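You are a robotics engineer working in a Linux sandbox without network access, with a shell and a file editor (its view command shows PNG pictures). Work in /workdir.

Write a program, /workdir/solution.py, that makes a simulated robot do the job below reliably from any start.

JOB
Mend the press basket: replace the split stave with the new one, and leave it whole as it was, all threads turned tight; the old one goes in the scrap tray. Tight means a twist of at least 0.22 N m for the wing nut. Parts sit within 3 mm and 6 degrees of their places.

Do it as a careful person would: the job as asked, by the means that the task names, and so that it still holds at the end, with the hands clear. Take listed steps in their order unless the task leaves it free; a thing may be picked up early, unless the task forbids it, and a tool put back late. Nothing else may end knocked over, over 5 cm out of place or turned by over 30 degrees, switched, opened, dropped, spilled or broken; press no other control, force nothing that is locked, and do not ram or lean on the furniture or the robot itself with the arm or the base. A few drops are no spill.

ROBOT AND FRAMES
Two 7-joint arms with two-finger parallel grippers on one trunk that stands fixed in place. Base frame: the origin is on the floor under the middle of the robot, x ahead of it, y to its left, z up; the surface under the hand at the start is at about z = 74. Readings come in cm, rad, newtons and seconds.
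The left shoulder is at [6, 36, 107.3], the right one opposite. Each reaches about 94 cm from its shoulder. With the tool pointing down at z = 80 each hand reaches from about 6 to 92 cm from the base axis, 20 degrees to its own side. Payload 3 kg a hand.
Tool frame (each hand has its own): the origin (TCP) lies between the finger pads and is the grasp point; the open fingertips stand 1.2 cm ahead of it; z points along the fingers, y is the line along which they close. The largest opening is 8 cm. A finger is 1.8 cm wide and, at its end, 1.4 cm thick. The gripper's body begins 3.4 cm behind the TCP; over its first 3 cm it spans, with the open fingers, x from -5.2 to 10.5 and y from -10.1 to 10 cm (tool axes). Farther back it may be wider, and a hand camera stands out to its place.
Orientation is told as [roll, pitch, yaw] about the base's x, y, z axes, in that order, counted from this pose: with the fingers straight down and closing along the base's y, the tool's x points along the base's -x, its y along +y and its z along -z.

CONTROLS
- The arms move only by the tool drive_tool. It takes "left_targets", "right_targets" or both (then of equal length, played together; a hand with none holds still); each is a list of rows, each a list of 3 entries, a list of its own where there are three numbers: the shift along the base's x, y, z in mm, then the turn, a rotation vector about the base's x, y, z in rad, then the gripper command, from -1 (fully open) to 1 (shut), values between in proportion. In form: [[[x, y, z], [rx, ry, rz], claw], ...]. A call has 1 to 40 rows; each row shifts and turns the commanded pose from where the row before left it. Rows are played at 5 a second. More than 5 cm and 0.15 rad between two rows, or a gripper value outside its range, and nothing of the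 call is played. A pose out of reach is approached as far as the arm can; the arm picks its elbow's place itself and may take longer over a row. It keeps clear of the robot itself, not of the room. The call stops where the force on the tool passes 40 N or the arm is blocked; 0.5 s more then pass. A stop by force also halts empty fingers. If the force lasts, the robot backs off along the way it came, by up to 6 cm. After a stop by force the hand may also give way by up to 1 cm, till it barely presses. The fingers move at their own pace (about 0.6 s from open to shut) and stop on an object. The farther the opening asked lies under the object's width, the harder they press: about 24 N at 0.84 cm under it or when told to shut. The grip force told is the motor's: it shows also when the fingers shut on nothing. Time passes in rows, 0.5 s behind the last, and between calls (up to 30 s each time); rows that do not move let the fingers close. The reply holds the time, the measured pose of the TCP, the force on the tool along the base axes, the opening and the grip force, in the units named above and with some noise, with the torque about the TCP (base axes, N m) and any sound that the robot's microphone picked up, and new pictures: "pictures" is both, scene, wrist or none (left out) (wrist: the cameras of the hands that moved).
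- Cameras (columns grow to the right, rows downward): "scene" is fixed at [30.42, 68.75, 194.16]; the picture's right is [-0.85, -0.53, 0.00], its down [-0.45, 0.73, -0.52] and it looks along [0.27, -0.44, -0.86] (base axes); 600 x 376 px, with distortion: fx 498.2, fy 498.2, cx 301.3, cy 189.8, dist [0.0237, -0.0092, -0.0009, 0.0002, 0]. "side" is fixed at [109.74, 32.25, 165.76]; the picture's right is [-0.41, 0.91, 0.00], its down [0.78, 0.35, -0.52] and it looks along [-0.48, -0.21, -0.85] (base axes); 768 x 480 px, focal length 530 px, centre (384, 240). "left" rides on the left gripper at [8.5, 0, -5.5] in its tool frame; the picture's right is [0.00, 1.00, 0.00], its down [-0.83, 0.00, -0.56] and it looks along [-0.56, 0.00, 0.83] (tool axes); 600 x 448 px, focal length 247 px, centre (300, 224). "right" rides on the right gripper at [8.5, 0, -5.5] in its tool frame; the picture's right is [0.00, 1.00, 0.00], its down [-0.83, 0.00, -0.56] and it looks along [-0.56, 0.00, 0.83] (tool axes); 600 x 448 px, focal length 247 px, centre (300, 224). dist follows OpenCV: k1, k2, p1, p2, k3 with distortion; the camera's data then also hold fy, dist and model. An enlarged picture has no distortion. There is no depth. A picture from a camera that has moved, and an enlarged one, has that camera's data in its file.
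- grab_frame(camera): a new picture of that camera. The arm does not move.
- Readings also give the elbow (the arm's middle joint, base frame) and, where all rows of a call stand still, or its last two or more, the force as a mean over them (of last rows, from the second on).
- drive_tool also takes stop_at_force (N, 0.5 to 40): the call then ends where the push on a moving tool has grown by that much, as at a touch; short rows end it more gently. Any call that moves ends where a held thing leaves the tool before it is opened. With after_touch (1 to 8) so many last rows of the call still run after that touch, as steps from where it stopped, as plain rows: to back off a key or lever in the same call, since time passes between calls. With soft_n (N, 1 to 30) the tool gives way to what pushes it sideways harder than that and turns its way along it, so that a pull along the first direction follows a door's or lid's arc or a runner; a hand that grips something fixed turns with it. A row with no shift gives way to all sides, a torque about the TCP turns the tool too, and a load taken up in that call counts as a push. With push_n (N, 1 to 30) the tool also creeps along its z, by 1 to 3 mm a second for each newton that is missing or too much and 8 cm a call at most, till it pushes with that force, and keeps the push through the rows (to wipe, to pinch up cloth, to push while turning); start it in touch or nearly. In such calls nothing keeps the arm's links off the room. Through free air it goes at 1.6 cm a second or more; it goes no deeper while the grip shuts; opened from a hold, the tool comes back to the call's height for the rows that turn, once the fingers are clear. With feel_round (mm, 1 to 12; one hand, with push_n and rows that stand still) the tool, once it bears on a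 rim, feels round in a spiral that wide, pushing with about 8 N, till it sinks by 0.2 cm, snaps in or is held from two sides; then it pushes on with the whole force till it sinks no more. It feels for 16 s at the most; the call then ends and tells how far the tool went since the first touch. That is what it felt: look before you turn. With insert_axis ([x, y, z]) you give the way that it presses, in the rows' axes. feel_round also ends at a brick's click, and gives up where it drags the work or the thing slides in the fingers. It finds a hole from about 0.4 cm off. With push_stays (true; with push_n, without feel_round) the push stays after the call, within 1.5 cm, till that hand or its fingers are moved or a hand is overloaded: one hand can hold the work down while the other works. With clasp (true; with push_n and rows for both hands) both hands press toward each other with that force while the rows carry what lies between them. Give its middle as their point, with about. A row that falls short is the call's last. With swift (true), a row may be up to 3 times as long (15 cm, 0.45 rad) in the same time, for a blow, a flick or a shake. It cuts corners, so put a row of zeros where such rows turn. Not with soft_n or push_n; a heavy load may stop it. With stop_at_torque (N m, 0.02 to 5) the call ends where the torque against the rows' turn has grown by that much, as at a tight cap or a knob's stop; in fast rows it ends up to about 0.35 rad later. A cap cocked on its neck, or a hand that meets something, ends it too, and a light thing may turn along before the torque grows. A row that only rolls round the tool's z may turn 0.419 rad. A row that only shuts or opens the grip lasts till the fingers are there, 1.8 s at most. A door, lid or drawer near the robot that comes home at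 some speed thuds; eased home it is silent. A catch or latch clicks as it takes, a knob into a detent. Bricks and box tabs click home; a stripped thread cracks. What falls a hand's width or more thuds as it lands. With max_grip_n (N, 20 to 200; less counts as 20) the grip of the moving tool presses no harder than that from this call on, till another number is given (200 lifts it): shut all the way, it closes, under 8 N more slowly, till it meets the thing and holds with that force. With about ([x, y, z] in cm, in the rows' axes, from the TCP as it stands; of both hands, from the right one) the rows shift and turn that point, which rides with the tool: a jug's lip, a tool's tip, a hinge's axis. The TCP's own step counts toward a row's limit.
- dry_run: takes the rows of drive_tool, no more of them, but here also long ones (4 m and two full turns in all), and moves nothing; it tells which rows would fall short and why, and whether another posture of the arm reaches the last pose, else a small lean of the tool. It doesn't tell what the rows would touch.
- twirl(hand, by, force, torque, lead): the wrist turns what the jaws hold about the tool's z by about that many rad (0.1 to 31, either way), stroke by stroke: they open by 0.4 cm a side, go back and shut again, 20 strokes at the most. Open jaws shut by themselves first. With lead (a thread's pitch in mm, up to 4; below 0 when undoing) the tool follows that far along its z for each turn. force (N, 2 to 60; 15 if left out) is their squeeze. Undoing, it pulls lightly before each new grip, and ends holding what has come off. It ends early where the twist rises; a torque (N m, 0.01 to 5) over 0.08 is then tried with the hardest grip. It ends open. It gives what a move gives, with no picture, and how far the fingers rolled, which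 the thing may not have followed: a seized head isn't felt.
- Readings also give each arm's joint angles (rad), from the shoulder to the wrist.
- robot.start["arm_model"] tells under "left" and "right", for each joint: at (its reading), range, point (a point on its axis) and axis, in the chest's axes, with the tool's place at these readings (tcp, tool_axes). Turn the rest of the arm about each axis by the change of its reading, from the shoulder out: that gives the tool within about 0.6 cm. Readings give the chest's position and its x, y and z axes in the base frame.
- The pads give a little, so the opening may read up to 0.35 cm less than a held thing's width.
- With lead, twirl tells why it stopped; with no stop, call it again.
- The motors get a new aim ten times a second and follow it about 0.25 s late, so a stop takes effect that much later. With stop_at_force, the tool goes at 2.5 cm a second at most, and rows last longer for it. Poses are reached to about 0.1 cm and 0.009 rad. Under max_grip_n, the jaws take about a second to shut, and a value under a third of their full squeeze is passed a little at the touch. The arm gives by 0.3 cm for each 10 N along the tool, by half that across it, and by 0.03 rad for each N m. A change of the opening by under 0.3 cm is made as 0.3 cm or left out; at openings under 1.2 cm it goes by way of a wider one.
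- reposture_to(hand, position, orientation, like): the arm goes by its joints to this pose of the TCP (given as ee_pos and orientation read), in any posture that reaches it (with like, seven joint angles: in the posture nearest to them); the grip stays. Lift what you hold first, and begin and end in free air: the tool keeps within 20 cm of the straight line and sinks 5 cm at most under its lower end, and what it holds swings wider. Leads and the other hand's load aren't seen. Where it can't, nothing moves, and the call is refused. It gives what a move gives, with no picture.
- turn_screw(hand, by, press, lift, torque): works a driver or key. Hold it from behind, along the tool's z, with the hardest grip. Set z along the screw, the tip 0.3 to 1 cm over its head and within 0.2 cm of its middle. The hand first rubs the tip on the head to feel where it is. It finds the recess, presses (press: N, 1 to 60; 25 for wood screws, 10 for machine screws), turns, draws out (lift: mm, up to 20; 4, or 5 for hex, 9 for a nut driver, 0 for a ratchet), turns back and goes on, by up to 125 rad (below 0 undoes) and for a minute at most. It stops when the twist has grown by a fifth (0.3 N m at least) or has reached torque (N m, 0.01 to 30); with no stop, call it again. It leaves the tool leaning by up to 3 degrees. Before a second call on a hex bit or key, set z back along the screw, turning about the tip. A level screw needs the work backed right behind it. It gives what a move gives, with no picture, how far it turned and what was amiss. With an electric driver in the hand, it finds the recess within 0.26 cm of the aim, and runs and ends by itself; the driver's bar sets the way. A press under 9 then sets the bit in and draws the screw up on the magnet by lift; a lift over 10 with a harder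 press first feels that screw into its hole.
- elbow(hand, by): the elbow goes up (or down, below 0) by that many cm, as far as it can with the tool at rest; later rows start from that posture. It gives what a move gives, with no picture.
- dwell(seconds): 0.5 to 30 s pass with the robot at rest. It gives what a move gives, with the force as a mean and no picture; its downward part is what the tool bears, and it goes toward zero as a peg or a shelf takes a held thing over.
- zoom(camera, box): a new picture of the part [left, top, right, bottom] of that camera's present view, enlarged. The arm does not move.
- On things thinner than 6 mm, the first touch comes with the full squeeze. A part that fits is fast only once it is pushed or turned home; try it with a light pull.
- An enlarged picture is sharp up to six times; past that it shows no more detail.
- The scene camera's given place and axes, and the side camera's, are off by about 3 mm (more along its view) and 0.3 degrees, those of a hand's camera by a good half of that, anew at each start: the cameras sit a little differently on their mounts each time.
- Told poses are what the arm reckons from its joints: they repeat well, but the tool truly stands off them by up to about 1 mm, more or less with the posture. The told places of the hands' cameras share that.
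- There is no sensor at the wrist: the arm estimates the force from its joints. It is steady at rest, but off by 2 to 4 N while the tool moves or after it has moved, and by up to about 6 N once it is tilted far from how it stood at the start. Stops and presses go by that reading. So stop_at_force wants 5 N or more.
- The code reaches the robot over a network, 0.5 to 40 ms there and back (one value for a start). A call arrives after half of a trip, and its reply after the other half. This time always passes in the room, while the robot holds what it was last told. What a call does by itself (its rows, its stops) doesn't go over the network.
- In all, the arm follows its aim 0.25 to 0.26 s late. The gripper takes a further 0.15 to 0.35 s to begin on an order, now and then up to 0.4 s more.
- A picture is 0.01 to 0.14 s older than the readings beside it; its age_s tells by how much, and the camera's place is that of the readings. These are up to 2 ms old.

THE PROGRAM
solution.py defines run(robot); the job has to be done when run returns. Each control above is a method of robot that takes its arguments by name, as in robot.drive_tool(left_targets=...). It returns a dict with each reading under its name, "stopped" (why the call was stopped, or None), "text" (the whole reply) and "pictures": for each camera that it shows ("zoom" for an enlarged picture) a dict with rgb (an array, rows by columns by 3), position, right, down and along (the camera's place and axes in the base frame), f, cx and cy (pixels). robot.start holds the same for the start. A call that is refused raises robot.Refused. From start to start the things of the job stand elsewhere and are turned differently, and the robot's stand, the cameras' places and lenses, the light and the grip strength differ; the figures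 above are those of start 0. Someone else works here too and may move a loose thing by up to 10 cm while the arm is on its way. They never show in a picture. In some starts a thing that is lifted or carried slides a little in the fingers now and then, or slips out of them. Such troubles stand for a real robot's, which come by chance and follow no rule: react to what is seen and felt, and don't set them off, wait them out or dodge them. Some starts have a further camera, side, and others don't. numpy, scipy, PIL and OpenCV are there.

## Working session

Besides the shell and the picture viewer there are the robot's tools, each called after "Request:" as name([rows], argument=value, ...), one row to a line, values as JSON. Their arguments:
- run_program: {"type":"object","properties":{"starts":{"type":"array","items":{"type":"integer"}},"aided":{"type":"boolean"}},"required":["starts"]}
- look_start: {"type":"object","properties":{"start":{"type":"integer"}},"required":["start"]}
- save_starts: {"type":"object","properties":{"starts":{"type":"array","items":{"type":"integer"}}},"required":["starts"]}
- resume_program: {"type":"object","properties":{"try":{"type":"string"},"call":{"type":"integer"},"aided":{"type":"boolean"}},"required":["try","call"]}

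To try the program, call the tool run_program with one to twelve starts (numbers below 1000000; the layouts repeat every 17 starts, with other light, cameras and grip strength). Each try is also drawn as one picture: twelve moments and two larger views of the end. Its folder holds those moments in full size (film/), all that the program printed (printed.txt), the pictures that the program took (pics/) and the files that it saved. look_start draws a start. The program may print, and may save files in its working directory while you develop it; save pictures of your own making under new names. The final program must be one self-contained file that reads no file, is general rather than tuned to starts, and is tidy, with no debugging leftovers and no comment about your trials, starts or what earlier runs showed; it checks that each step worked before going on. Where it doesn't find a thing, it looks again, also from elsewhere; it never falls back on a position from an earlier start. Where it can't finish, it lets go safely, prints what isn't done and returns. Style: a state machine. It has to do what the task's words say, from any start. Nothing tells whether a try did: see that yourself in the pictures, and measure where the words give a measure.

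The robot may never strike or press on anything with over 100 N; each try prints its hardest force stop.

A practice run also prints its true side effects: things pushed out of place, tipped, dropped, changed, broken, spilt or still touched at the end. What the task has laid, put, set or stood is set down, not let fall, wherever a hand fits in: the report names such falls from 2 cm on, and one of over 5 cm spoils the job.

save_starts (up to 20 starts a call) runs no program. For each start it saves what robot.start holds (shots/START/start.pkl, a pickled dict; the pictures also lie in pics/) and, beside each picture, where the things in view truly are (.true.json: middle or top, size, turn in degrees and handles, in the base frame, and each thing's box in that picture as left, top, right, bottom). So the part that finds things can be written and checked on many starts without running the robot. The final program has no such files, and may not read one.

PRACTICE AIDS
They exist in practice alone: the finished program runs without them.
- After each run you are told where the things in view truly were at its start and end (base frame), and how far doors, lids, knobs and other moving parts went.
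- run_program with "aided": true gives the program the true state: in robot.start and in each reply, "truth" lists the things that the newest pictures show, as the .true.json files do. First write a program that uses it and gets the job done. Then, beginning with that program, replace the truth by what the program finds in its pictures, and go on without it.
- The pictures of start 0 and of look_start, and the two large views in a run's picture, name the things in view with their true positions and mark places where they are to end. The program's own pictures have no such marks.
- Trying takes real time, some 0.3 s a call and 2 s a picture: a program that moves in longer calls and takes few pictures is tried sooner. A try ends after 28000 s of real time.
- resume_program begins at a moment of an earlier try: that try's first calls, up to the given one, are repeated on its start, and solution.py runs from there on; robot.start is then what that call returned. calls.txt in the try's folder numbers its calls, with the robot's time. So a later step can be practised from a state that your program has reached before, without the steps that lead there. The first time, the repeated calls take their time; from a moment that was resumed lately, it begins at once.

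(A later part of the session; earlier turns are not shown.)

View /workdir/dev/m1.png

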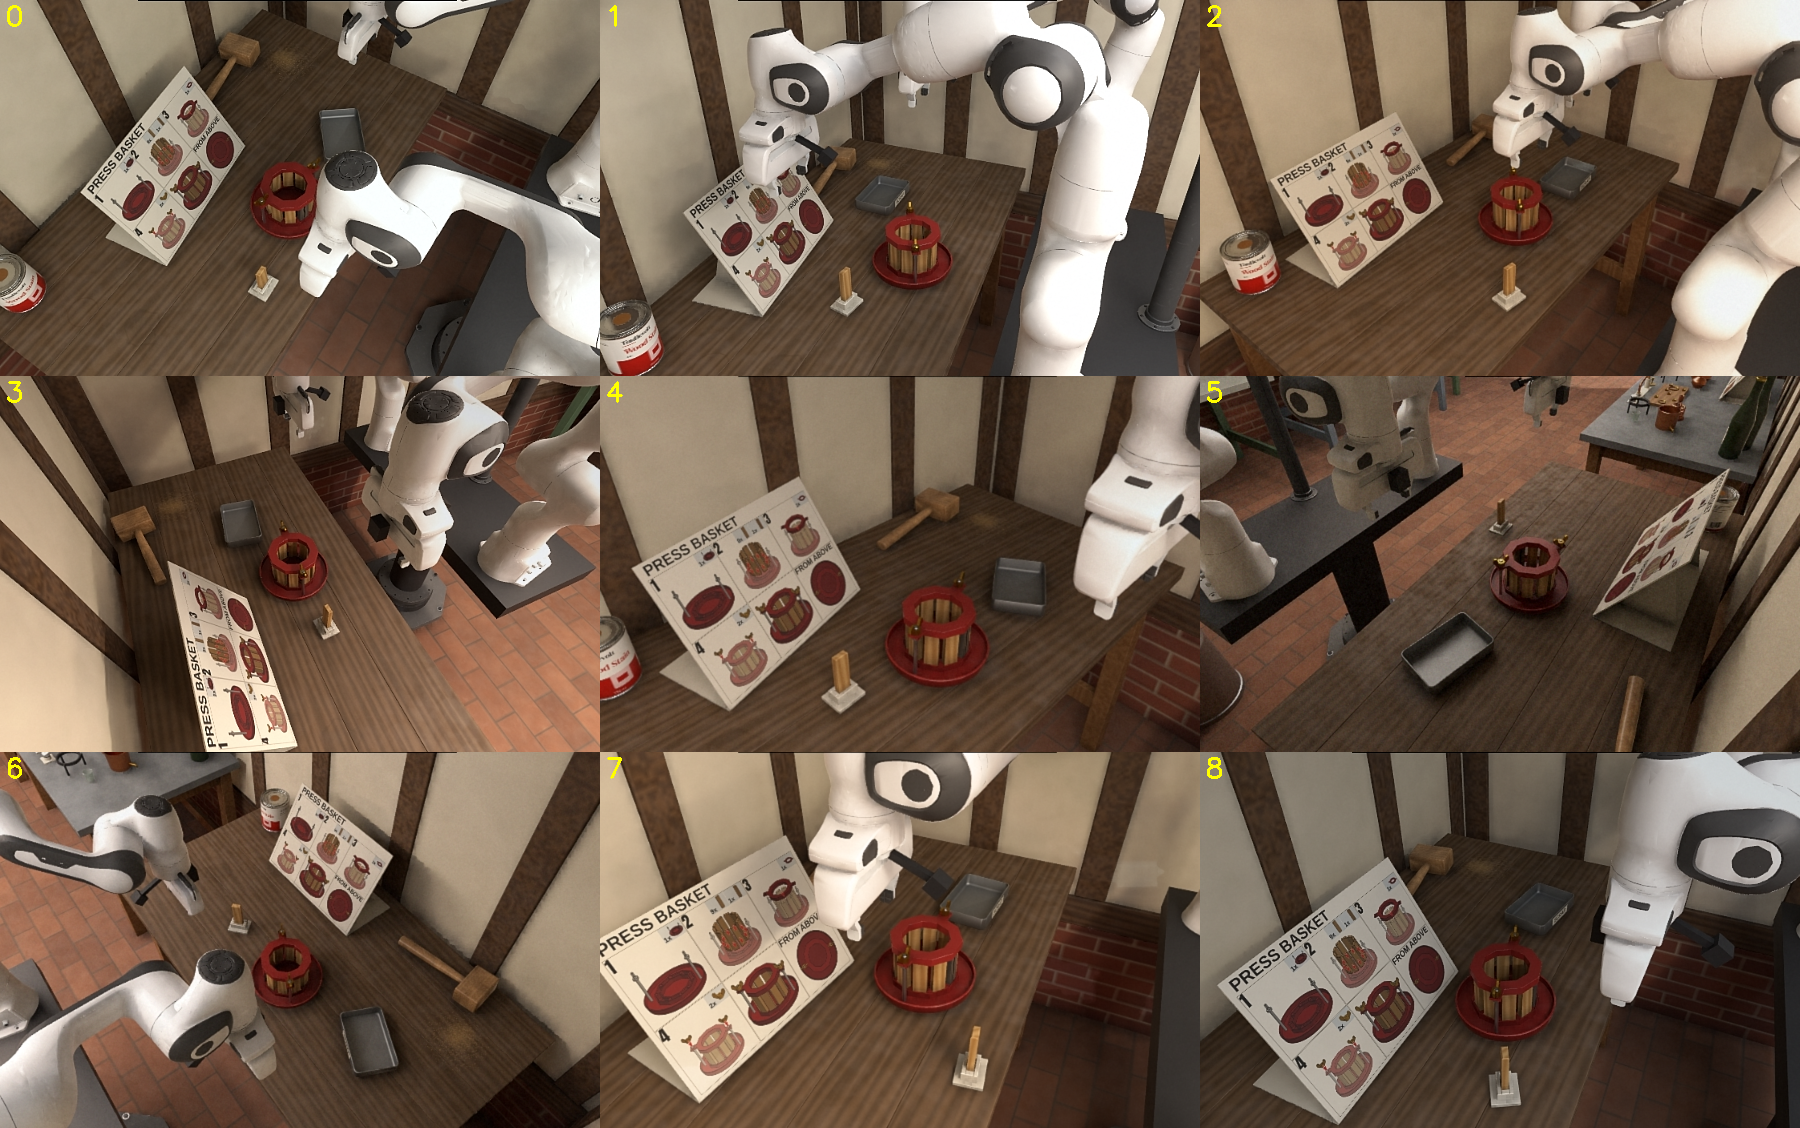

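View /workdir/dev/m2.png

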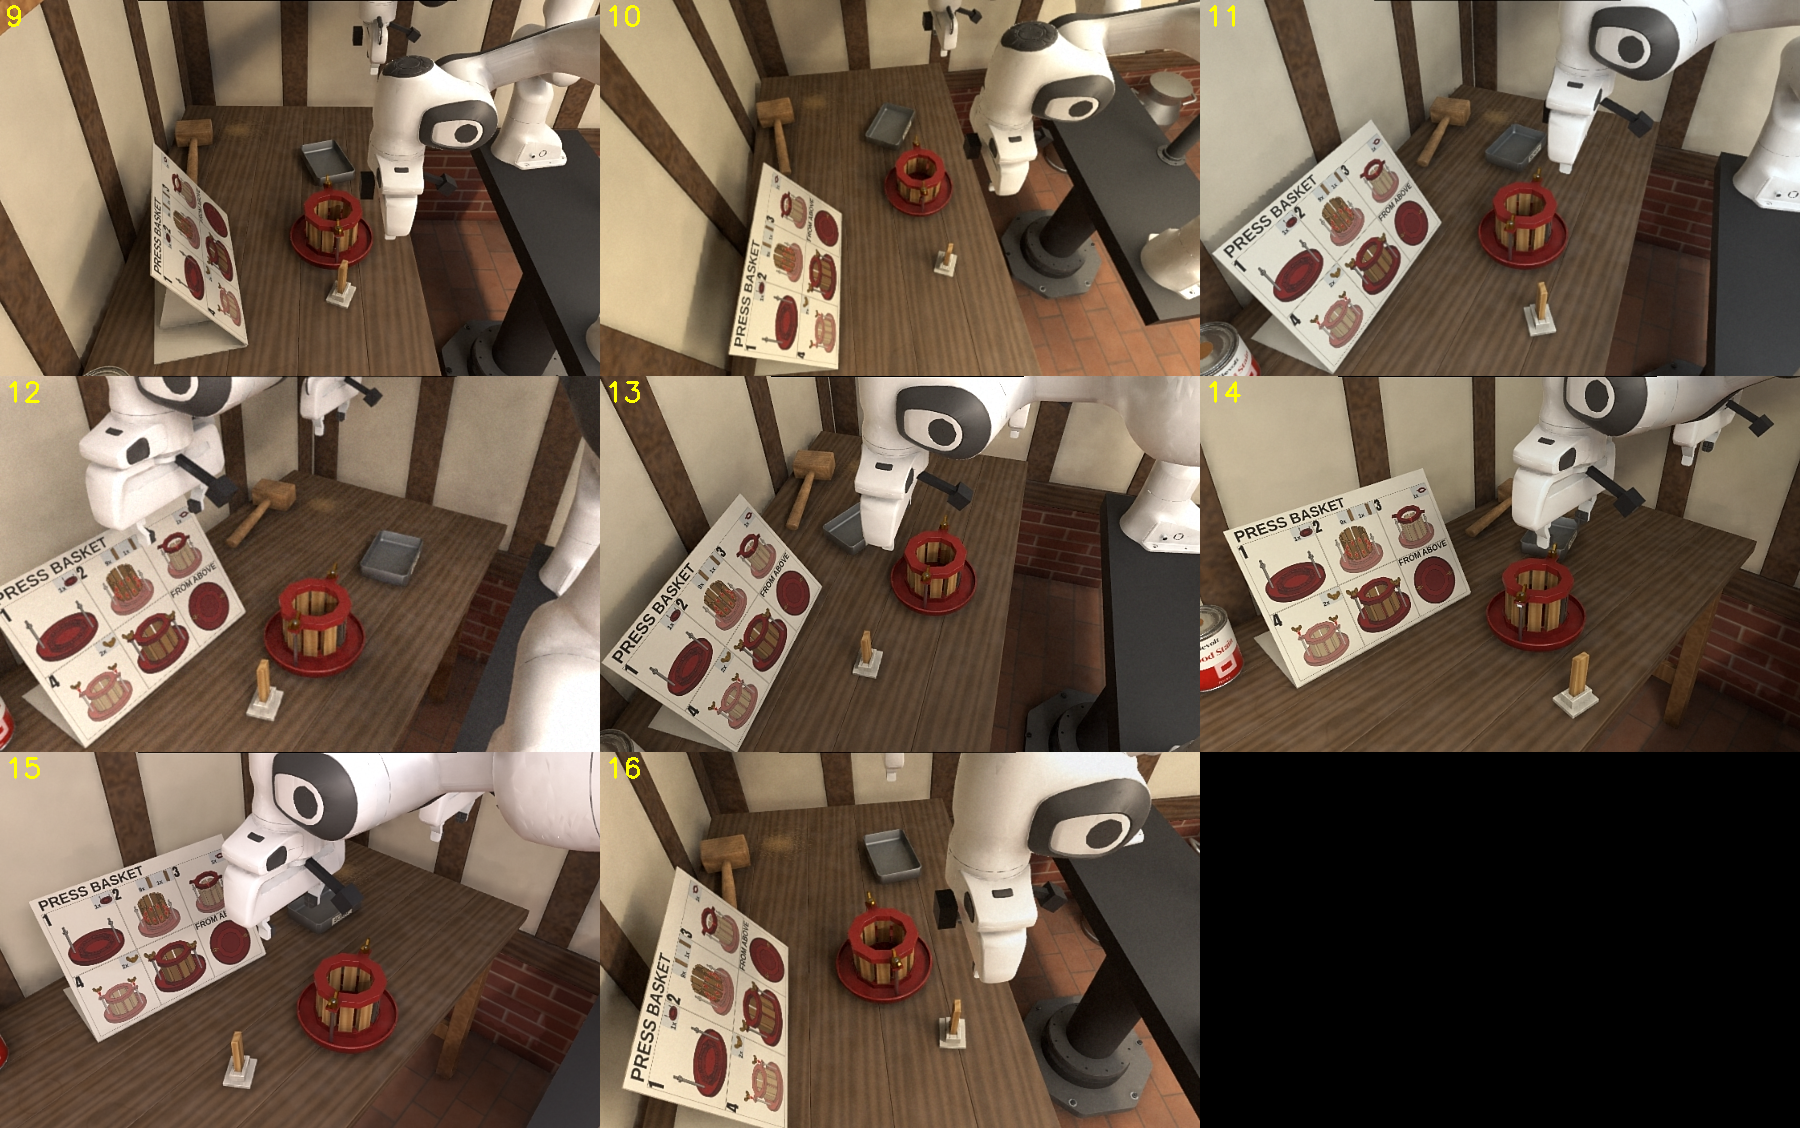

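```bash
cd /workdir; cat > dev/base.py <<'E'
import numpy as np, cv2, math, pickle
from scipy.spatial.transform import Rotation as Rot
R0 = np.diag([-1.0, 1.0, -1.0])
def ori2R(o): return Rot.from_euler('xyz', o).as_matrix() @ R0
def R2ori(R): return Rot.from_matrix(R @ R0).as_euler('xyz')
def Rz(a): return Rot.from_rotvec([0,0,a]).as_matrix()
def Ry(a): return Rot.from_rotvec([0,a,0]).as_matrix()
def Rx(a): return Rot.from_rotvec([a,0,0]).as_matrix()
def down(yaw, pitch=0.0): return Rz(yaw) @ Ry(pitch) @ R0
class Bot:
    def __init__(s, robot):
        s.r = robot; s.last = robot.start; s.claw = {'left': -1.0, 'right': -1.0}; s.n=0
    def pos(s,h): return np.array(s.last[h+'_ee_pos'],float)
    def rot(s,h): return ori2R(s.last[h+'_orientation'])
    def force(s,h): return np.array(s.last[h+'_force'],float)
    def width(s,h): return s.last[h+'_grip_width']
    def call(s,name,**k):
        r = getattr(s.r,name)(**k)
        if 'left_ee_pos' in r: s.last = r
        return r
    def rows(s,h,p,R=None,claw=None,step=3.0,rstep=0.13):
        if claw is not None: s.claw[h]=claw
        d=(np.array(p,float)-s.pos(h)); rv=np.zeros(3) if R is None else Rot.from_matrix(R@s.rot(h).T).as_rotvec()
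        n=max(1,int(math.ceil(max(np.linalg.norm(d)/step,np.linalg.norm(rv)/rstep))))
        return [[list(map(float,d*10/n)),list(map(float,rv/n)),s.claw[h]] for i in range(n)]
    def go(s,h,p,R=None,claw=None,step=3.0,rstep=0.13,**k):
        rows=s.rows(h,p,R,claw,step,rstep)
        while rows:
            r=s.call('drive_tool',**{h+'_targets':rows[:40]},**k); rows=rows[40:]
            if r['stopped']: print('stopped:',r['stopped']); break
        return r
    def grip(s,h,w,**k):
        s.claw[h]=float(np.clip(1-w/4.0,-1,1))
        return s.call('drive_tool',**{h+'_targets':[[[0,0,0],[0,0,0],s.claw[h]]]},**k)
    def show(s,tag,h):
        r=s.last
        print(tag,'t',r['time_s'],r[h+'_ee_pos'],r[h+'_orientation'],'F',r[h+'_force'],'T',r[h+'_torque'],'w',r[h+'_grip_width'],'ff',r[h+'_finger_force'],'q',r[h+'_joint angles'],r['stopped'])
    def campose(s,target,dist,yaw,elev):
        """tool pose so that camera looks at target from dist, heading yaw, depression elev"""
        pitch = elev-math.atan2(0.827,0.562)
        R=down(yaw,pitch)
        al=R@np.array([-0.562,0,0.827])
        return np.array(target)-dist*al-R@np.array([8.5,0,-5.5]),R
def things(r,name):
    t=r['truth']
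    if isinstance(t,dict): t=t['things']
    return [x for x in t if x['name']==name]
E
cat > dev/e1.py <<'E'
def run(robot):
    b=Bot(robot)
    print(type(robot.start['truth']))
    pan=things(robot.start,'juice pan')[0]; c=np.array(pan['centre']); yaw=math.radians(pan['yaw']+90)
    new=things(robot.start,'new stave')[0]
    h='left'
    b.go(h,[c[0]-10,c[1],112],down(0))
    r=b.call('grab_frame',camera=h); print(r.keys(), r['text'])
    r=b.call('zoom',camera=h,box=[100,200,500,448]); print(r['text'],{k:(v if k!='rgb' else v.shape) for k,v in r['pictures']['zoom'].items()})
    # card
    p,R=b.campose([c[0]+30,c[1]+5,88],42,0,math.radians(35)); b.go(h,p,R); b.show('card',h)
    b.call('grab_frame',camera=h)
    b.call('zoom',camera=h,box=[150,110,450,334])
    for (dist,y,el,tz) in [(26,yaw,85,85),(24,yaw,56,83),(28,yaw,35,82),(26,yaw-0.8,45,83)]:
        p,R=b.campose([c[0],c[1],tz],dist,y,math.radians(el)); b.go(h,p,R); b.show('v',h)
        b.call('grab_frame',camera=h)
        b.call('zoom',camera=h,box=[170,127,430,321])
    b.go(h,b.pos(h)+[0,0,8])
    p,R=b.campose(new['centre'],26,0.3,math.radians(50)); b.go(h,p,R); b.show('v',h)
    b.call('zoom',camera=h,box=[220,164,380,284])
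E
cat dev/base.py dev/e1.py > solution.py
```

```text
(no output)
```

Request:
run_program(starts=[7], aided=true)

```text
start 7: the program ran to its end; ended at 14 s after 21 calls; force stops 0; side effects: none; picture: runs/002_start7/film.png
truly, at the start (base frame, cm): juice pan middle [62.0, 10.1, 80.4], turned -95.0 degrees; new stave middle [45.6, 29.2, 79.8], turned -81.0 degrees; stave middle [57.0, 7.2, 80.0], turned -59.0 degrees; stave middle [59.7, 4.8, 80.0], turned -23.0 degrees; stave middle [63.3, 4.5, 80.0], turned 13.0 degrees; stave middle [66.3, 6.3, 80.0], turned 49.0 degrees; stave middle [67.8, 9.6, 80.0], turned 85.0 degrees; stave middle [67.0, 13.1, 80.0], turned 121.0 degrees; stave middle [64.3, 15.5, 80.0], turned 157.0 degrees; stave middle [60.7, 15.8, 80.0], turned -167.0 degrees; stave middle [57.7, 14.0, 80.0], turned -131.0 degrees; top hoop middle [62.0, 10.1, 84.6], turned -95.0 degrees; wing nut middle [62.8, 18.7, 86.6], turned -95.0 degrees; wing nut middle [61.2, 1.6, 86.6], turned -95.0 degrees; split stave middle [56.2, 10.7, 80.0], turned -95.0 degrees; basket scrap top [60.6, -19.7, 74.4], turned -94.0 degrees
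truly, at the end (base frame, cm): juice pan middle [62.0, 10.1, 80.4], turned -95.0 degrees; new stave middle [45.6, 29.2, 79.8], turned -81.0 degrees; stave middle [57.0, 7.2, 80.0], turned -59.0 degrees; stave middle [59.7, 4.8, 80.0], turned -23.0 degrees; stave middle [63.3, 4.5, 80.0], turned 13.0 degrees; stave middle [66.3, 6.3, 80.0], turned 49.0 degrees; stave middle [67.8, 9.6, 80.0], turned 85.0 degrees; stave middle [67.0, 13.1, 80.0], turned 121.0 degrees; stave middle [64.3, 15.5, 80.0], turned 157.0 degrees; stave middle [60.7, 15.8, 80.0], turned -167.0 degrees; stave middle [57.7, 14.0, 80.0], turned -131.0 degrees; top hoop middle [62.0, 10.1, 84.6], turned -95.0 degrees; wing nut middle [62.8, 18.7, 86.6], turned -95.0 degrees; wing nut middle [61.2, 1.6, 86.6], turned -95.0 degrees; split stave middle [56.2, 10.7, 80.0], turned -95.0 degrees; basket scrap top [60.6, -19.7, 74.4], turned -94.0 degrees
<class 'list'>
dict_keys(['stopped', 'text', 'taken', 'truth', 'pictures']) taken
1.50 times; it has an f, cx and cy of its own {'position': array([ 43.53,   9.92, 117.54]), 'right': array([2.0e-04, 1.0e+00, 2.7e-03]), 'down': array([ 0.8262, -0.0016,  0.5633]), 'along': array([ 0.5633,  0.0022, -0.8262]), 'f': 370.9, 'cx': 300.0, 'cy': 112.0, 'age_s': 0.135, 'rgb': (448, 600, 3)}
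card t 4.1 [67.57, 15.22, 110.04] [-0.005, -0.365, 0.0] F [-0.4, -0.4, 0.7] T [-0.01, -0.06, -0.03] w 7.99 ff 0.1 q [0.18, 0.126, 0.173, 1.944, -0.206, 0.738, 0.475] None
v t 6.1 [64.46, 9.81, 101.99] [0.004, 0.51, -0.087] F [-2.4, 0.7, 1.4] T [0.03, -0.31, -0.03] w 7.99 ff 0.0 q [0.225, 0.714, 0.234, 1.129, 0.014, 1.796, 0.353] None
v t 7.6 [57.1, 10.6, 97.27] [0.0, 0.002, -0.087] F [-1.0, -0.2, 0.2] T [-0.02, -0.08, -0.03] w 7.99 ff 0.0 q [0.225, 0.188, 0.241, 2.1, -0.058, 0.86, 0.414] None
v t 8.8 [49.07, 11.22, 95.89] [0.0, -0.361, -0.086] F [-0.4, -1.2, 0.3] T [0.07, -0.18, 0.07] w 7.99 ff 0.0 q [0.25, -0.073, 0.264, 2.587, -0.419, 0.321, 0.806] None
v t 10.7 [56.26, 17.05, 97.53] [-0.004, -0.189, -0.89] F [-0.9, -0.7, 0.6] T [0.0, -0.1, 0.01] w 7.99 ff 0.0 q [0.258, 0.033, 0.087, 2.344, 0.171, 0.613, -0.677] None
v t 14.4 [38.2, 26.92, 95.14] [-0.002, -0.105, 0.3] F [-2.2, -0.5, -0.3] T [0.05, -0.26, 0.01] w 7.99 ff 0.1 q [0.068, -0.527, 0.271, 2.948, 0.131, 0.623, 0.508] None
```

```bash
cd /workdir; ls -R runs/002_start7; cat runs/002_start7/calls.txt | cut -c1-200
```

```text
runs/002_start7:
calls.txt
film
film.png
pics
printed.txt
solution.py

runs/002_start7/film:
00_0s.png
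01_0s.png
02_6s.png
03_6s.png
04_6s.png
05_6s.png
06_12s.png
07_12s.png
08_12s.png
09_12s.png
10_14s.png
11_14s.png

runs/002_start7/pics:
000_left.json
000_left.png
000_right.json
000_right.png
000_scene.json
000_scene.png
000_side.json
000_side.png
002_left.json
002_left.png
003_zoom.json
003_zoom.png
005_left.json
005_left.png
006_zoom.json
006_zoom.png
009_left.json
009_left.png
010_zoom.json
010_zoom.png
012_left.json
012_left.png
013_zoom.json
013_zoom.png
015_left.json
015_left.png
016_zoom.json
016_zoom.png
018_left.json
018_left.png
019_zoom.json
019_zoom.png
023_zoom.json
023_zoom.png
1 2.4 s drive_tool
2 2.4 s grab_frame
3 2.4 s zoom
4 4.1 s drive_tool
5 4.1 s grab_frame
6 4.2 s zoom
7 6.1 s drive_tool
8 6.1 s grab_frame
9 6.1 s zoom
10 7.6 s drive_tool
11 7.6 s grab_frame
12 7.6 s zoom
13 8.8 s drive_tool
14 8.8 s grab_frame
15 8.8 s zoom
16 10.7 s drive_tool
17 10.8 s grab_frame
18 10.8 s zoom
19 11.9 s drive_tool
20 14.4 s drive_tool
21 14.4 s zoom
```

```bash
cd /workdir; cat > dev/tile.py <<'E'
import cv2,numpy as np,sys,os
out=sys.argv[1]; n=int(sys.argv[2]); sc=float(os.environ.get('SC',1))
ims=[]
for f in sys.argv[3:]:
    im=cv2.imread(f)
    if not ims: H,W=int(im.shape[0]*sc),int(im.shape[1]*sc)
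    im=cv2.resize(im,(W,H),interpolation=cv2.INTER_AREA if sc<1 else cv2.INTER_CUBIC)
    cv2.putText(im,os.path.basename(f)[:-4],(4,16),0,0.5,(0,255,255),1); ims.append(im)
while len(ims)%n: ims.append(ims[0]*0)
cv2.imwrite(out,np.vstack([np.hstack(ims[i:i+n]) for i in range(0,len(ims),n)]))
E
cd runs/002_start7/pics; python3 ../../../dev/tile.py ../../../dev/t.png 3 006_zoom.png 010_zoom.png 013_zoom.png 016_zoom.png 019_zoom.png 023_zoom.png
```

```text
(no output)
```

View /workdir/dev/t.png

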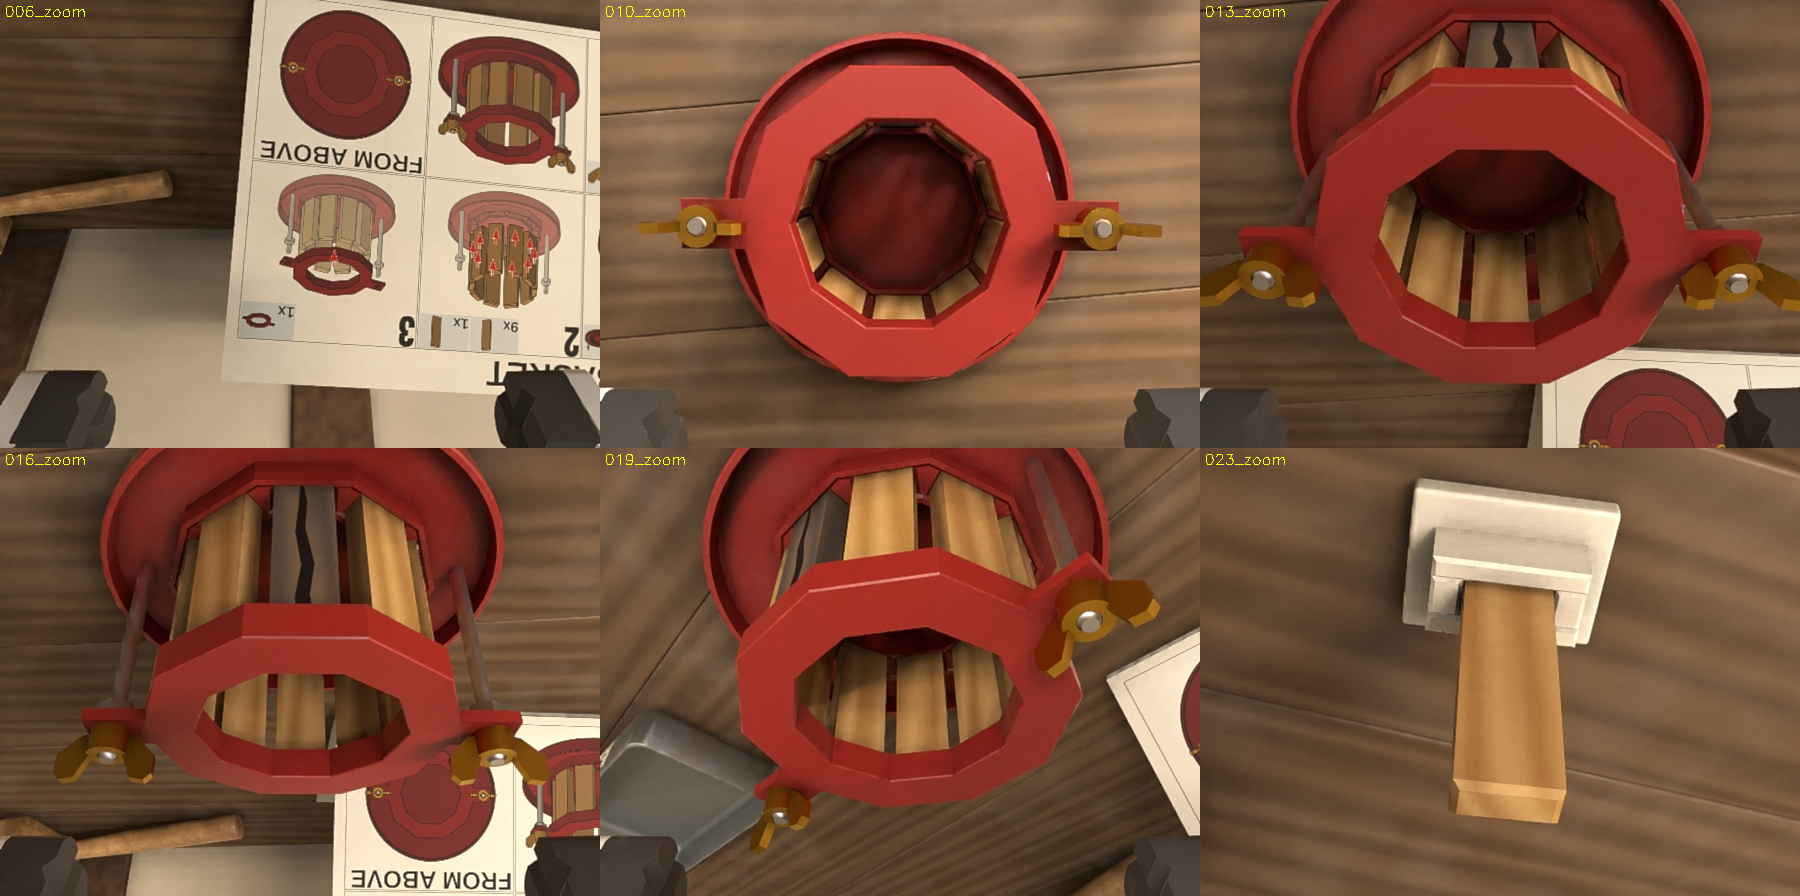

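```bash
cd /workdir; cat >> dev/base.py <<'E'
def proj(pic,P):
    d=np.asarray(P,float)-pic['position']
    z=d@pic['along']
    return np.stack([pic['cx']+pic['f']*(d@pic['right'])/z,pic['cy']+pic['f']*(d@pic['down'])/z],-1)
def zoomat(b,h,P,k):
    R=b.rot(h); pic=dict(position=b.pos(h)+R@[8.5,0,-5.5],right=R@[0,1,0],down=R@[-.827,0,-.562],along=R@[-.562,0,.827],f=247.3,cx=300,cy=224)
    u,v=proj(pic,P); w,hh=600/k,448/k
    u=min(max(u,w/2),600-w/2); v=min(max(v,hh/2),448-hh/2)
    return b.call('zoom',camera=h,box=[int(round(x)) for x in (u-w/2,v-hh/2,u+w/2,v+hh/2)])
def tr(r,*names):
    for n in names:
        for t in things(r,n): print('    ',n,t['centre'],t['yaw'],t['tilt'],t['size'])
E
cat > dev/e2.py <<'E'
def run(robot):
    b=Bot(robot)
    pan=things(robot.start,'juice pan')[0]; c=np.array(pan['centre']); yaw=math.radians(pan['yaw']+90)
    h='left'
    u=np.array([-math.sin(yaw),math.cos(yaw),0])
    nut=np.array([c[0],c[1],86.6])+8.6*u
    b.go(h,[c[0]-10,c[1],112],down(0))
    for (dist,y,el) in [(18,yaw,88),(18,yaw,45),(20,yaw,18),(20,yaw-1.2,25)]:
        p,R=b.campose(nut,dist,y,math.radians(el)); b.go(h,p,R); b.show('v',h)
        b.call('dwell',seconds=0.5)
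        zoomat(b,h,nut,6)
    b.go(h,b.pos(h)+[0,0,8])
    b.go(h,nut+[0,0,10],down(yaw)); b.grip(h,6)
    b.go(h,[nut[0],nut[1],87.3],down(yaw)); b.show('at',h)
    zoomat(b,h,nut,2.5)
    b.grip(h,0); b.show('grip',h)
    r=zoomat(b,h,nut,2.5)
    for i in range(3):
        r=b.call('twirl',hand=h,by=-3.14,force=24,lead=-2.0); print(r['text'].split('time_s')[0], r['text'].split('chest axes')[1]);b.show('tw',h)
        r=zoomat(b,h,nut,2.5); tr(r,'wing nut','juice pan')
E
cat dev/base.py dev/e2.py > solution.py
```

```text
(no output)
```

Request:
run_program(starts=[7], aided=true)

```text
start 7: the program ran to its end; ended at 100 s after 26 calls; force stops 0; side effects: none; picture: runs/003_start7/film.png
truly, at the start (base frame, cm): juice pan middle [62.0, 10.1, 80.4], turned -95.0 degrees; new stave middle [45.6, 29.2, 79.8], turned -81.0 degrees; stave middle [57.0, 7.2, 80.0], turned -59.0 degrees; stave middle [59.7, 4.8, 80.0], turned -23.0 degrees; stave middle [63.3, 4.5, 80.0], turned 13.0 degrees; stave middle [66.3, 6.3, 80.0], turned 49.0 degrees; stave middle [67.8, 9.6, 80.0], turned 85.0 degrees; stave middle [67.0, 13.1, 80.0], turned 121.0 degrees; stave middle [64.3, 15.5, 80.0], turned 157.0 degrees; stave middle [60.7, 15.8, 80.0], turned -167.0 degrees; stave middle [57.7, 14.0, 80.0], turned -131.0 degrees; top hoop middle [62.0, 10.1, 84.6], turned -95.0 degrees; wing nut middle [62.8, 18.7, 86.6], turned -95.0 degrees; wing nut middle [61.2, 1.6, 86.6], turned -95.0 degrees; split stave middle [56.2, 10.7, 80.0], turned -95.0 degrees; basket scrap top [60.6, -19.7, 74.4], turned -94.0 degrees
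truly, at the end (base frame, cm): juice pan middle [62.0, 10.1, 80.4], turned -95.0 degrees; new stave middle [45.6, 29.2, 79.8], turned -81.0 degrees; stave middle [57.0, 7.2, 80.0], turned -59.0 degrees; stave middle [59.7, 4.8, 80.0], turned -23.0 degrees; stave middle [63.3, 4.5, 80.0], turned 13.0 degrees; stave middle [66.3, 6.3, 80.0], turned 49.0 degrees; stave middle [67.8, 9.6, 80.0], turned 85.0 degrees; stave middle [67.0, 13.1, 80.0], turned 121.0 degrees; stave middle [64.3, 15.5, 80.0], turned 157.0 degrees; stave middle [60.7, 15.8, 80.0], turned -167.0 degrees; stave middle [57.7, 14.0, 80.0], turned -131.0 degrees; top hoop middle [62.0, 10.2, 84.6], turned -95.0 degrees; wing nut middle [62.8, 18.7, 86.8], turned 84.0 degrees; wing nut middle [61.2, 1.6, 86.6], turned -95.0 degrees; split stave middle [56.2, 10.7, 80.0], turned -95.0 degrees; basket scrap top [60.6, -19.7, 74.4], turned -94.0 degrees
v t 4.5 [66.28, 18.46, 95.45] [-0.004, 0.564, -0.091] F [-2.3, -0.1, 0.1] T [0.25, -0.22, -0.08] w 7.99 ff 0.1 q [0.152, 0.756, 0.148, 1.216, 0.009, 1.73, 0.199] None
v t 7.2 [59.42, 19.02, 95.55] [0.002, -0.194, -0.086] F [-0.3, -0.1, -0.2] T [0.01, 0.01, -0.01] w 7.99 ff 0.1 q [0.175, 0.122, 0.138, 2.299, -0.122, 0.534, 0.323] None
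v t 10.1 [53.82, 19.42, 93.59] [-0.004, -0.661, -0.087] F [0.0, -0.8, -0.5] T [-0.02, 0.03, 0.06] w 7.99 ff 0.0 q [0.3, 0.065, -0.103, 2.442, -1.937, 0.063, 2.03] None
v t 15.8 [60.47, 26.3, 94.79] [0.0, -0.541, -1.29] F [-0.6, -1.1, 0.6] T [0.08, -0.07, 0.0] w 7.99 ff 0.3 q [-1.363, 1.122, 1.464, 2.269, -0.932, 0.747, -0.661] None
at t 22.9 [62.62, 18.6, 87.33] [-0.002, 0.002, -0.087] F [-1.5, 0.6, 0.5] T [-0.13, -0.1, 0.02] w 5.99 ff 0.0 q [-0.663, 0.74, 1.028, 2.005, -0.833, 0.894, 0.738] None
grip t 24.6 [62.65, 18.71, 87.29] [0.0, 0.002, -0.086] F [-3.2, 3.3, 0.4] T [-0.5, -0.16, 0.1] w 4.13 ff 38.9 q [-0.665, 0.738, 1.026, 2.005, -0.831, 0.894, 0.738] None
 : [[1.0, 0.0, 0.0], [0.0, 1.0, 0.0], [0.0, 0.0, 1.0]]
fingers rolled: -3.142
strokes: 3
tw t 50.8 [62.78, 18.7, 87.36] [0.002, 0.0, -0.096] F [-1.3, -0.6, 0.3] T [0.05, -0.06, 0.03] w 6.35 ff 0.0 q [0.473, 0.417, -0.18, 2.058, 0.115, 0.677, 0.122] None
     wing nut [62.8, 18.7, 86.7] 84.0 0 [4.2, 1.8, 2.4]
     wing nut [61.2, 1.6, 86.6] -95.0 0 [4.2, 1.8, 2.4]
     juice pan [62.0, 10.1, 80.4] -95.0 0 [21.2, 21.2, 12.8]
 : [[1.0, 0.0, 0.0], [0.0, 1.0, 0.0], [0.0, 0.0, 1.0]]
fingers rolled: -3.142
strokes: 3
tw t 75.1 [62.83, 18.7, 87.4] [0.005, 0.0, -0.098] F [-1.5, 0.1, 0.6] T [0.0, -0.17, -0.01] w 6.35 ff 0.0 q [0.436, 0.415, -0.141, 2.054, 0.084, 0.679, 0.143] None
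     wing nut [62.8, 18.7, 86.7] -97.0 0 [4.2, 1.8, 2.4]
     wing nut [61.2, 1.6, 86.6] -95.0 0 [4.2, 1.8, 2.4]
     juice pan [62.0, 10.1, 80.4] -95.0 0 [21.2, 21.2, 12.8]
 : [[1.0, 0.0, 0.0], [0.0, 1.0, 0.0], [0.0, 0.0, 1.0]]
fingers rolled: -3.142
strokes: 3
tw t 99.7 [62.77, 18.7, 87.46] [0.007, 0.0, -0.093] F [-2.2, -0.3, 0.1] T [0.08, -0.2, -0.04] w 6.35 ff 0.0 q [0.387, 0.412, -0.093, 2.058, 0.047, 0.675, 0.175] None
     wing nut [62.8, 18.7, 86.8] 84.0 0 [4.2, 1.8, 2.4]
     wing nut [61.2, 1.6, 86.6] -95.0 0 [4.2, 1.8, 2.4]
     juice pan [62.0, 10.1, 80.4] -95.0 0 [21.2, 21.2, 12.8]
```

```bash
cd /workdir/runs/003_start7/pics; python3 ../../../dev/tile.py ../../../dev/t.png 3 *_zoom.png
```

```text
(no output)
```

View /workdir/dev/t.png

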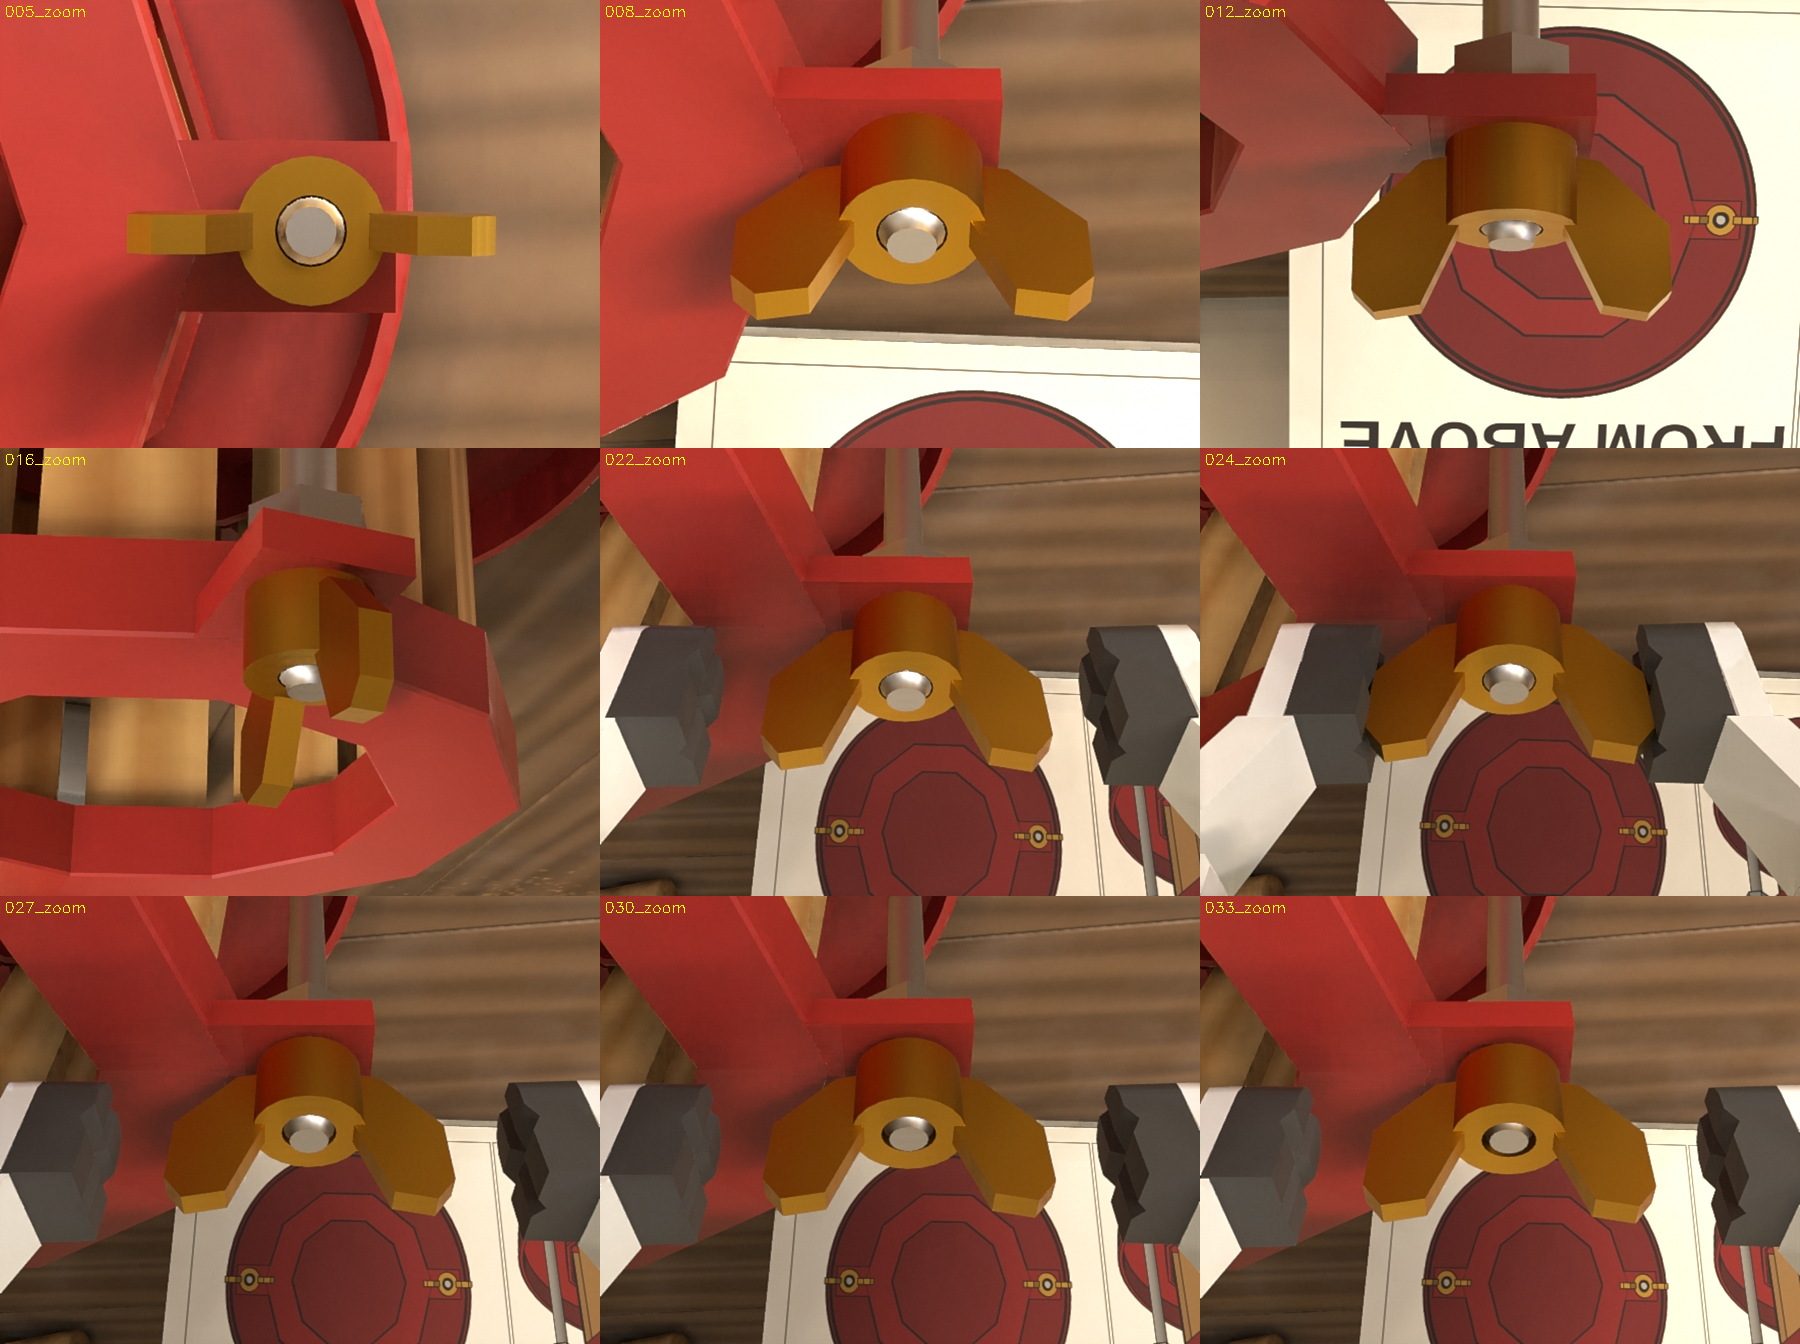

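```bash
cd /workdir; cat > dev/e3.py <<'E'
def claw(w): return float(np.clip(1-w/4.0,-1,1))
def run(robot):
    b=Bot(robot)
    pan=things(robot.start,'juice pan')[0]; c=np.array(pan['centre']); yaw=math.radians(pan['yaw']+90)
    h='left'
    nut=np.array(max(things(robot.start,'wing nut'),key=lambda t:t['centre'][1])['centre'])
    b.go(h,[nut[0],nut[1],100],down(yaw)); 
    b.go(h,[nut[0],nut[1],97],down(yaw-math.pi/2),claw=claw(5.6)); b.go(h,[nut[0],nut[1],95],down(yaw-math.pi+1e-3))
    z=87.3
    for i in range(30):
        b.go(h,[nut[0],nut[1],z],down(yaw-math.pi)); 
        if i==0: b.go(h,[nut[0],nut[1],z],down(yaw-math.pi)); b.show('at',h)
        b.grip(h,0); 
        if i<2: b.show('grip',h)
        rows=[[[0,0,0.625/8],[0,0,math.pi/8],1.0]]*8+[[[0,0,0],[0,0,0],1.0]]*2
        r=b.call('drive_tool',left_targets=rows); z+=0.0625
        f0=b.force(h); p0=b.pos(h); T=r[h+'_torque']
        r=b.call('drive_tool',left_targets=[[[0,0,1.0],[0,0,0],1.0]]*2+[[[0,0,0],[0,0,0],1.0]]*2)
        f1=b.force(h); p1=b.pos(h)
        r=b.call('grab_frame',camera=h)
        t=max(things(r,'wing nut'),key=lambda t:t['centre'][1])
        print(i,b.last['time_s'],p0,f0,T[2],'| dF',(f1-f0).round(1),'dz',round(p1[2]-p0[2],2),t['centre'],t['yaw'],t['tilt'],things(r,'juice pan')[0]['centre'],b.last['text'].split('chest axes')[1].split('\n')[1:])
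        if i>3 and f1[2]-f0[2]>-1.5: break
        b.call('drive_tool',left_targets=[[[0,0,-2.0],[0,0,0],1.0]])
        b.grip(h,5.6)
        rows=[[[0,0,0],[0,0,-math.pi/8],b.claw[h]]]*8
        b.call('drive_tool',left_targets=rows)
    zoomat(b,h,b.pos(h),2.5)
    b.go(h,b.pos(h)+[0,0,1.0]); b.show('up',h)
    r=zoomat(b,h,b.pos(h)-[0,0,1],2.5); tr(r,'wing nut','juice pan')
E
cat dev/base.py dev/e3.py > solution.py
```

```text
(no output)
```

Request:
run_program(starts=[7], aided=true)

```text
start 7: the program ran to its end; ended at 131 s after 100 calls; force stops 0; side effects: basket nut is still touched; picture: runs/004_start7/film.png
truly, at the start (base frame, cm): juice pan middle [62.0, 10.1, 80.4], turned -95.0 degrees; new stave middle [45.6, 29.2, 79.8], turned -81.0 degrees; stave middle [57.0, 7.2, 80.0], turned -59.0 degrees; stave middle [59.7, 4.8, 80.0], turned -23.0 degrees; stave middle [63.3, 4.5, 80.0], turned 13.0 degrees; stave middle [66.3, 6.3, 80.0], turned 49.0 degrees; stave middle [67.8, 9.6, 80.0], turned 85.0 degrees; stave middle [67.0, 13.1, 80.0], turned 121.0 degrees; stave middle [64.3, 15.5, 80.0], turned 157.0 degrees; stave middle [60.7, 15.8, 80.0], turned -167.0 degrees; stave middle [57.7, 14.0, 80.0], turned -131.0 degrees; top hoop middle [62.0, 10.1, 84.6], turned -95.0 degrees; wing nut middle [62.8, 18.7, 86.6], turned -95.0 degrees; wing nut middle [61.2, 1.6, 86.6], turned -95.0 degrees; split stave middle [56.2, 10.7, 80.0], turned -95.0 degrees; basket scrap top [60.6, -19.7, 74.4], turned -94.0 degrees
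truly, at the end (base frame, cm): juice pan middle [62.0, 10.1, 80.4], turned -95.0 degrees; new stave middle [45.6, 29.2, 79.8], turned -81.0 degrees; stave middle [57.0, 7.2, 80.0], turned -59.0 degrees; stave middle [59.7, 4.8, 80.0], turned -23.0 degrees; stave middle [63.3, 4.5, 80.0], turned 13.0 degrees; stave middle [66.3, 6.3, 80.0], turned 49.0 degrees; stave middle [67.8, 9.6, 80.0], turned 85.0 degrees; stave middle [67.0, 13.1, 80.0], turned 121.0 degrees; stave middle [64.3, 15.5, 80.0], turned 157.0 degrees; stave middle [60.7, 15.8, 80.0], turned -167.0 degrees; stave middle [57.7, 14.0, 80.0], turned -131.0 degrees; top hoop middle [62.0, 10.2, 84.6], turned -95.0 degrees; wing nut middle [62.9, 18.8, 88.6], turned -93.0 degrees; wing nut middle [61.2, 1.6, 86.6], turned -95.0 degrees; split stave middle [56.2, 10.7, 80.0], turned -95.0 degrees; basket scrap top [60.6, -19.7, 74.4], turned -94.0 degrees
at t 10.0 [62.82, 18.7, 87.3] [-0.001, 0.002, 3.051] F [-0.9, 0.0, -0.4] T [0.06, -0.15, 0.06] w 5.59 ff 0.0 q [-0.108, 0.45, 0.412, 2.051, -0.279, 0.691, -2.749] None
grip t 11.7 [62.82, 18.7, 87.3] [0.0, 0.002, 3.053] F [-0.2, 0.6, -0.5] T [-0.19, -0.21, 0.19] w 4.13 ff 38.4 q [-0.11, 0.45, 0.414, 2.051, -0.278, 0.691, -2.749] None
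0 15.5 [62.78 18.7  87.37] [-0.9  0.3 -0.1] 0.09 | dF [ 0.7 -0.1 -5.7] dz 0.0 [62.8, 18.7, 86.7] 85.0 0 [62.0, 10.1, 80.4] []
grip t 21.8 [62.83, 18.67, 87.35] [0.003, -0.006, 3.059] F [-1.9, -0.4, 0.9] T [0.05, -0.22, -0.06] w 4.13 ff 39.1 q [-0.126, 0.454, 0.429, 2.047, -0.279, 0.702, -2.742] None
1 25.7 [62.8  18.71 87.4 ] [-1.2 -0.9 -0.3] 0.02 | dF [ 0.6 -0.3 -5.5] dz 0.0 [62.8, 18.7, 86.7] -95.0 0 [62.0, 10.1, 80.4] []
2 35.8 [62.79 18.69 87.47] [-1.5 -0.6  0.2] 0.08 | dF [ 0.8 -0.3 -5.6] dz 0.0 [62.8, 18.7, 86.8] 85.0 0 [62.0, 10.1, 80.4] []
3 46.0 [62.84 18.69 87.56] [-1.5 -3.8 -0.7] -0.06 | dF [ 1.7 -0.8 -4.3] dz 0.0 [62.8, 18.7, 86.9] -95.0 0 [62.0, 10.1, 80.4] []
4 57.9 [62.82 18.68 87.55] [-1.5 -0.2 -2.6] 0.04 | dF [-0.6 -0.1 -3.1] dz 0.0 [62.8, 18.7, 86.9] 85.0 0 [62.0, 10.1, 80.4] []
5 68.8 [62.81 18.71 87.62] [-1.9 -0.6 -0.2] 0.11 | dF [ 0.5 -0.1 -5.7] dz 0.0 [62.8, 18.7, 87.0] -94.0 0 [62.0, 10.1, 80.4] []
6 79.1 [62.85 18.69 87.76] [ 2.3 -0.9 -0.8] -0.03 | dF [ 1.4 -0.8 -4.1] dz 0.01 [62.8, 18.7, 87.1] 86.0 0 [62.0, 10.1, 80.4] []
7 89.1 [62.79 18.71 87.84] [-1.4 -1.1  0.2] -0.06 | dF [ 0.7  0.  -5.7] dz 0.0 [62.8, 18.7, 87.1] -93.0 0 [62.0, 10.1, 80.4] []
8 99.6 [62.83 18.71 87.87] [-2.3 -0.8  0.3] 0.0 | dF [ 0.7 -0.2 -5.6] dz 0.0 [62.8, 18.7, 87.2] 87.0 0 [62.0, 10.1, 80.4] []
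9 109.8 [62.82 18.7  87.96] [-2.   0.3  0.5] 0.1 | dF [ 0.6 -0.2 -5.7] dz 0.0 [62.8, 18.7, 87.2] -94.0 0 [62.0, 10.1, 80.4] []
10 120.2 [62.79 18.72 88.08] [-1.5 -2.2  0.7] 0.09 | dF [ 0.6  0.4 -5.6] dz 0.0 [62.8, 18.7, 87.3] 87.0 0 [62.0, 10.1, 80.4] []
11 130.4 [62.8  18.72 88.05] [-4.2 -1.2 -0.1] 0.08 | dF [-0.8 -0.1 -0.8] dz 0.15 [62.9, 18.7, 87.5] -93.0 0 [62.0, 10.1, 80.4] []
up t 131.2 [62.82, 18.74, 89.26] [-0.002, -0.005, -0.082] F [-1.4, -0.9, -0.8] T [0.13, -0.19, 0.03] w 4.13 ff 39.0 q [0.382, 0.375, -0.089, 2.059, 0.051, 0.703, 0.18] None
     wing nut [62.9, 18.8, 88.6] -93.0 0 [4.2, 1.8, 2.4]
     wing nut [61.2, 1.6, 86.6] -95.0 0 [4.2, 1.8, 2.4]
     juice pan [62.0, 10.1, 80.4] -95.0 0 [21.2, 21.2, 12.8]
```

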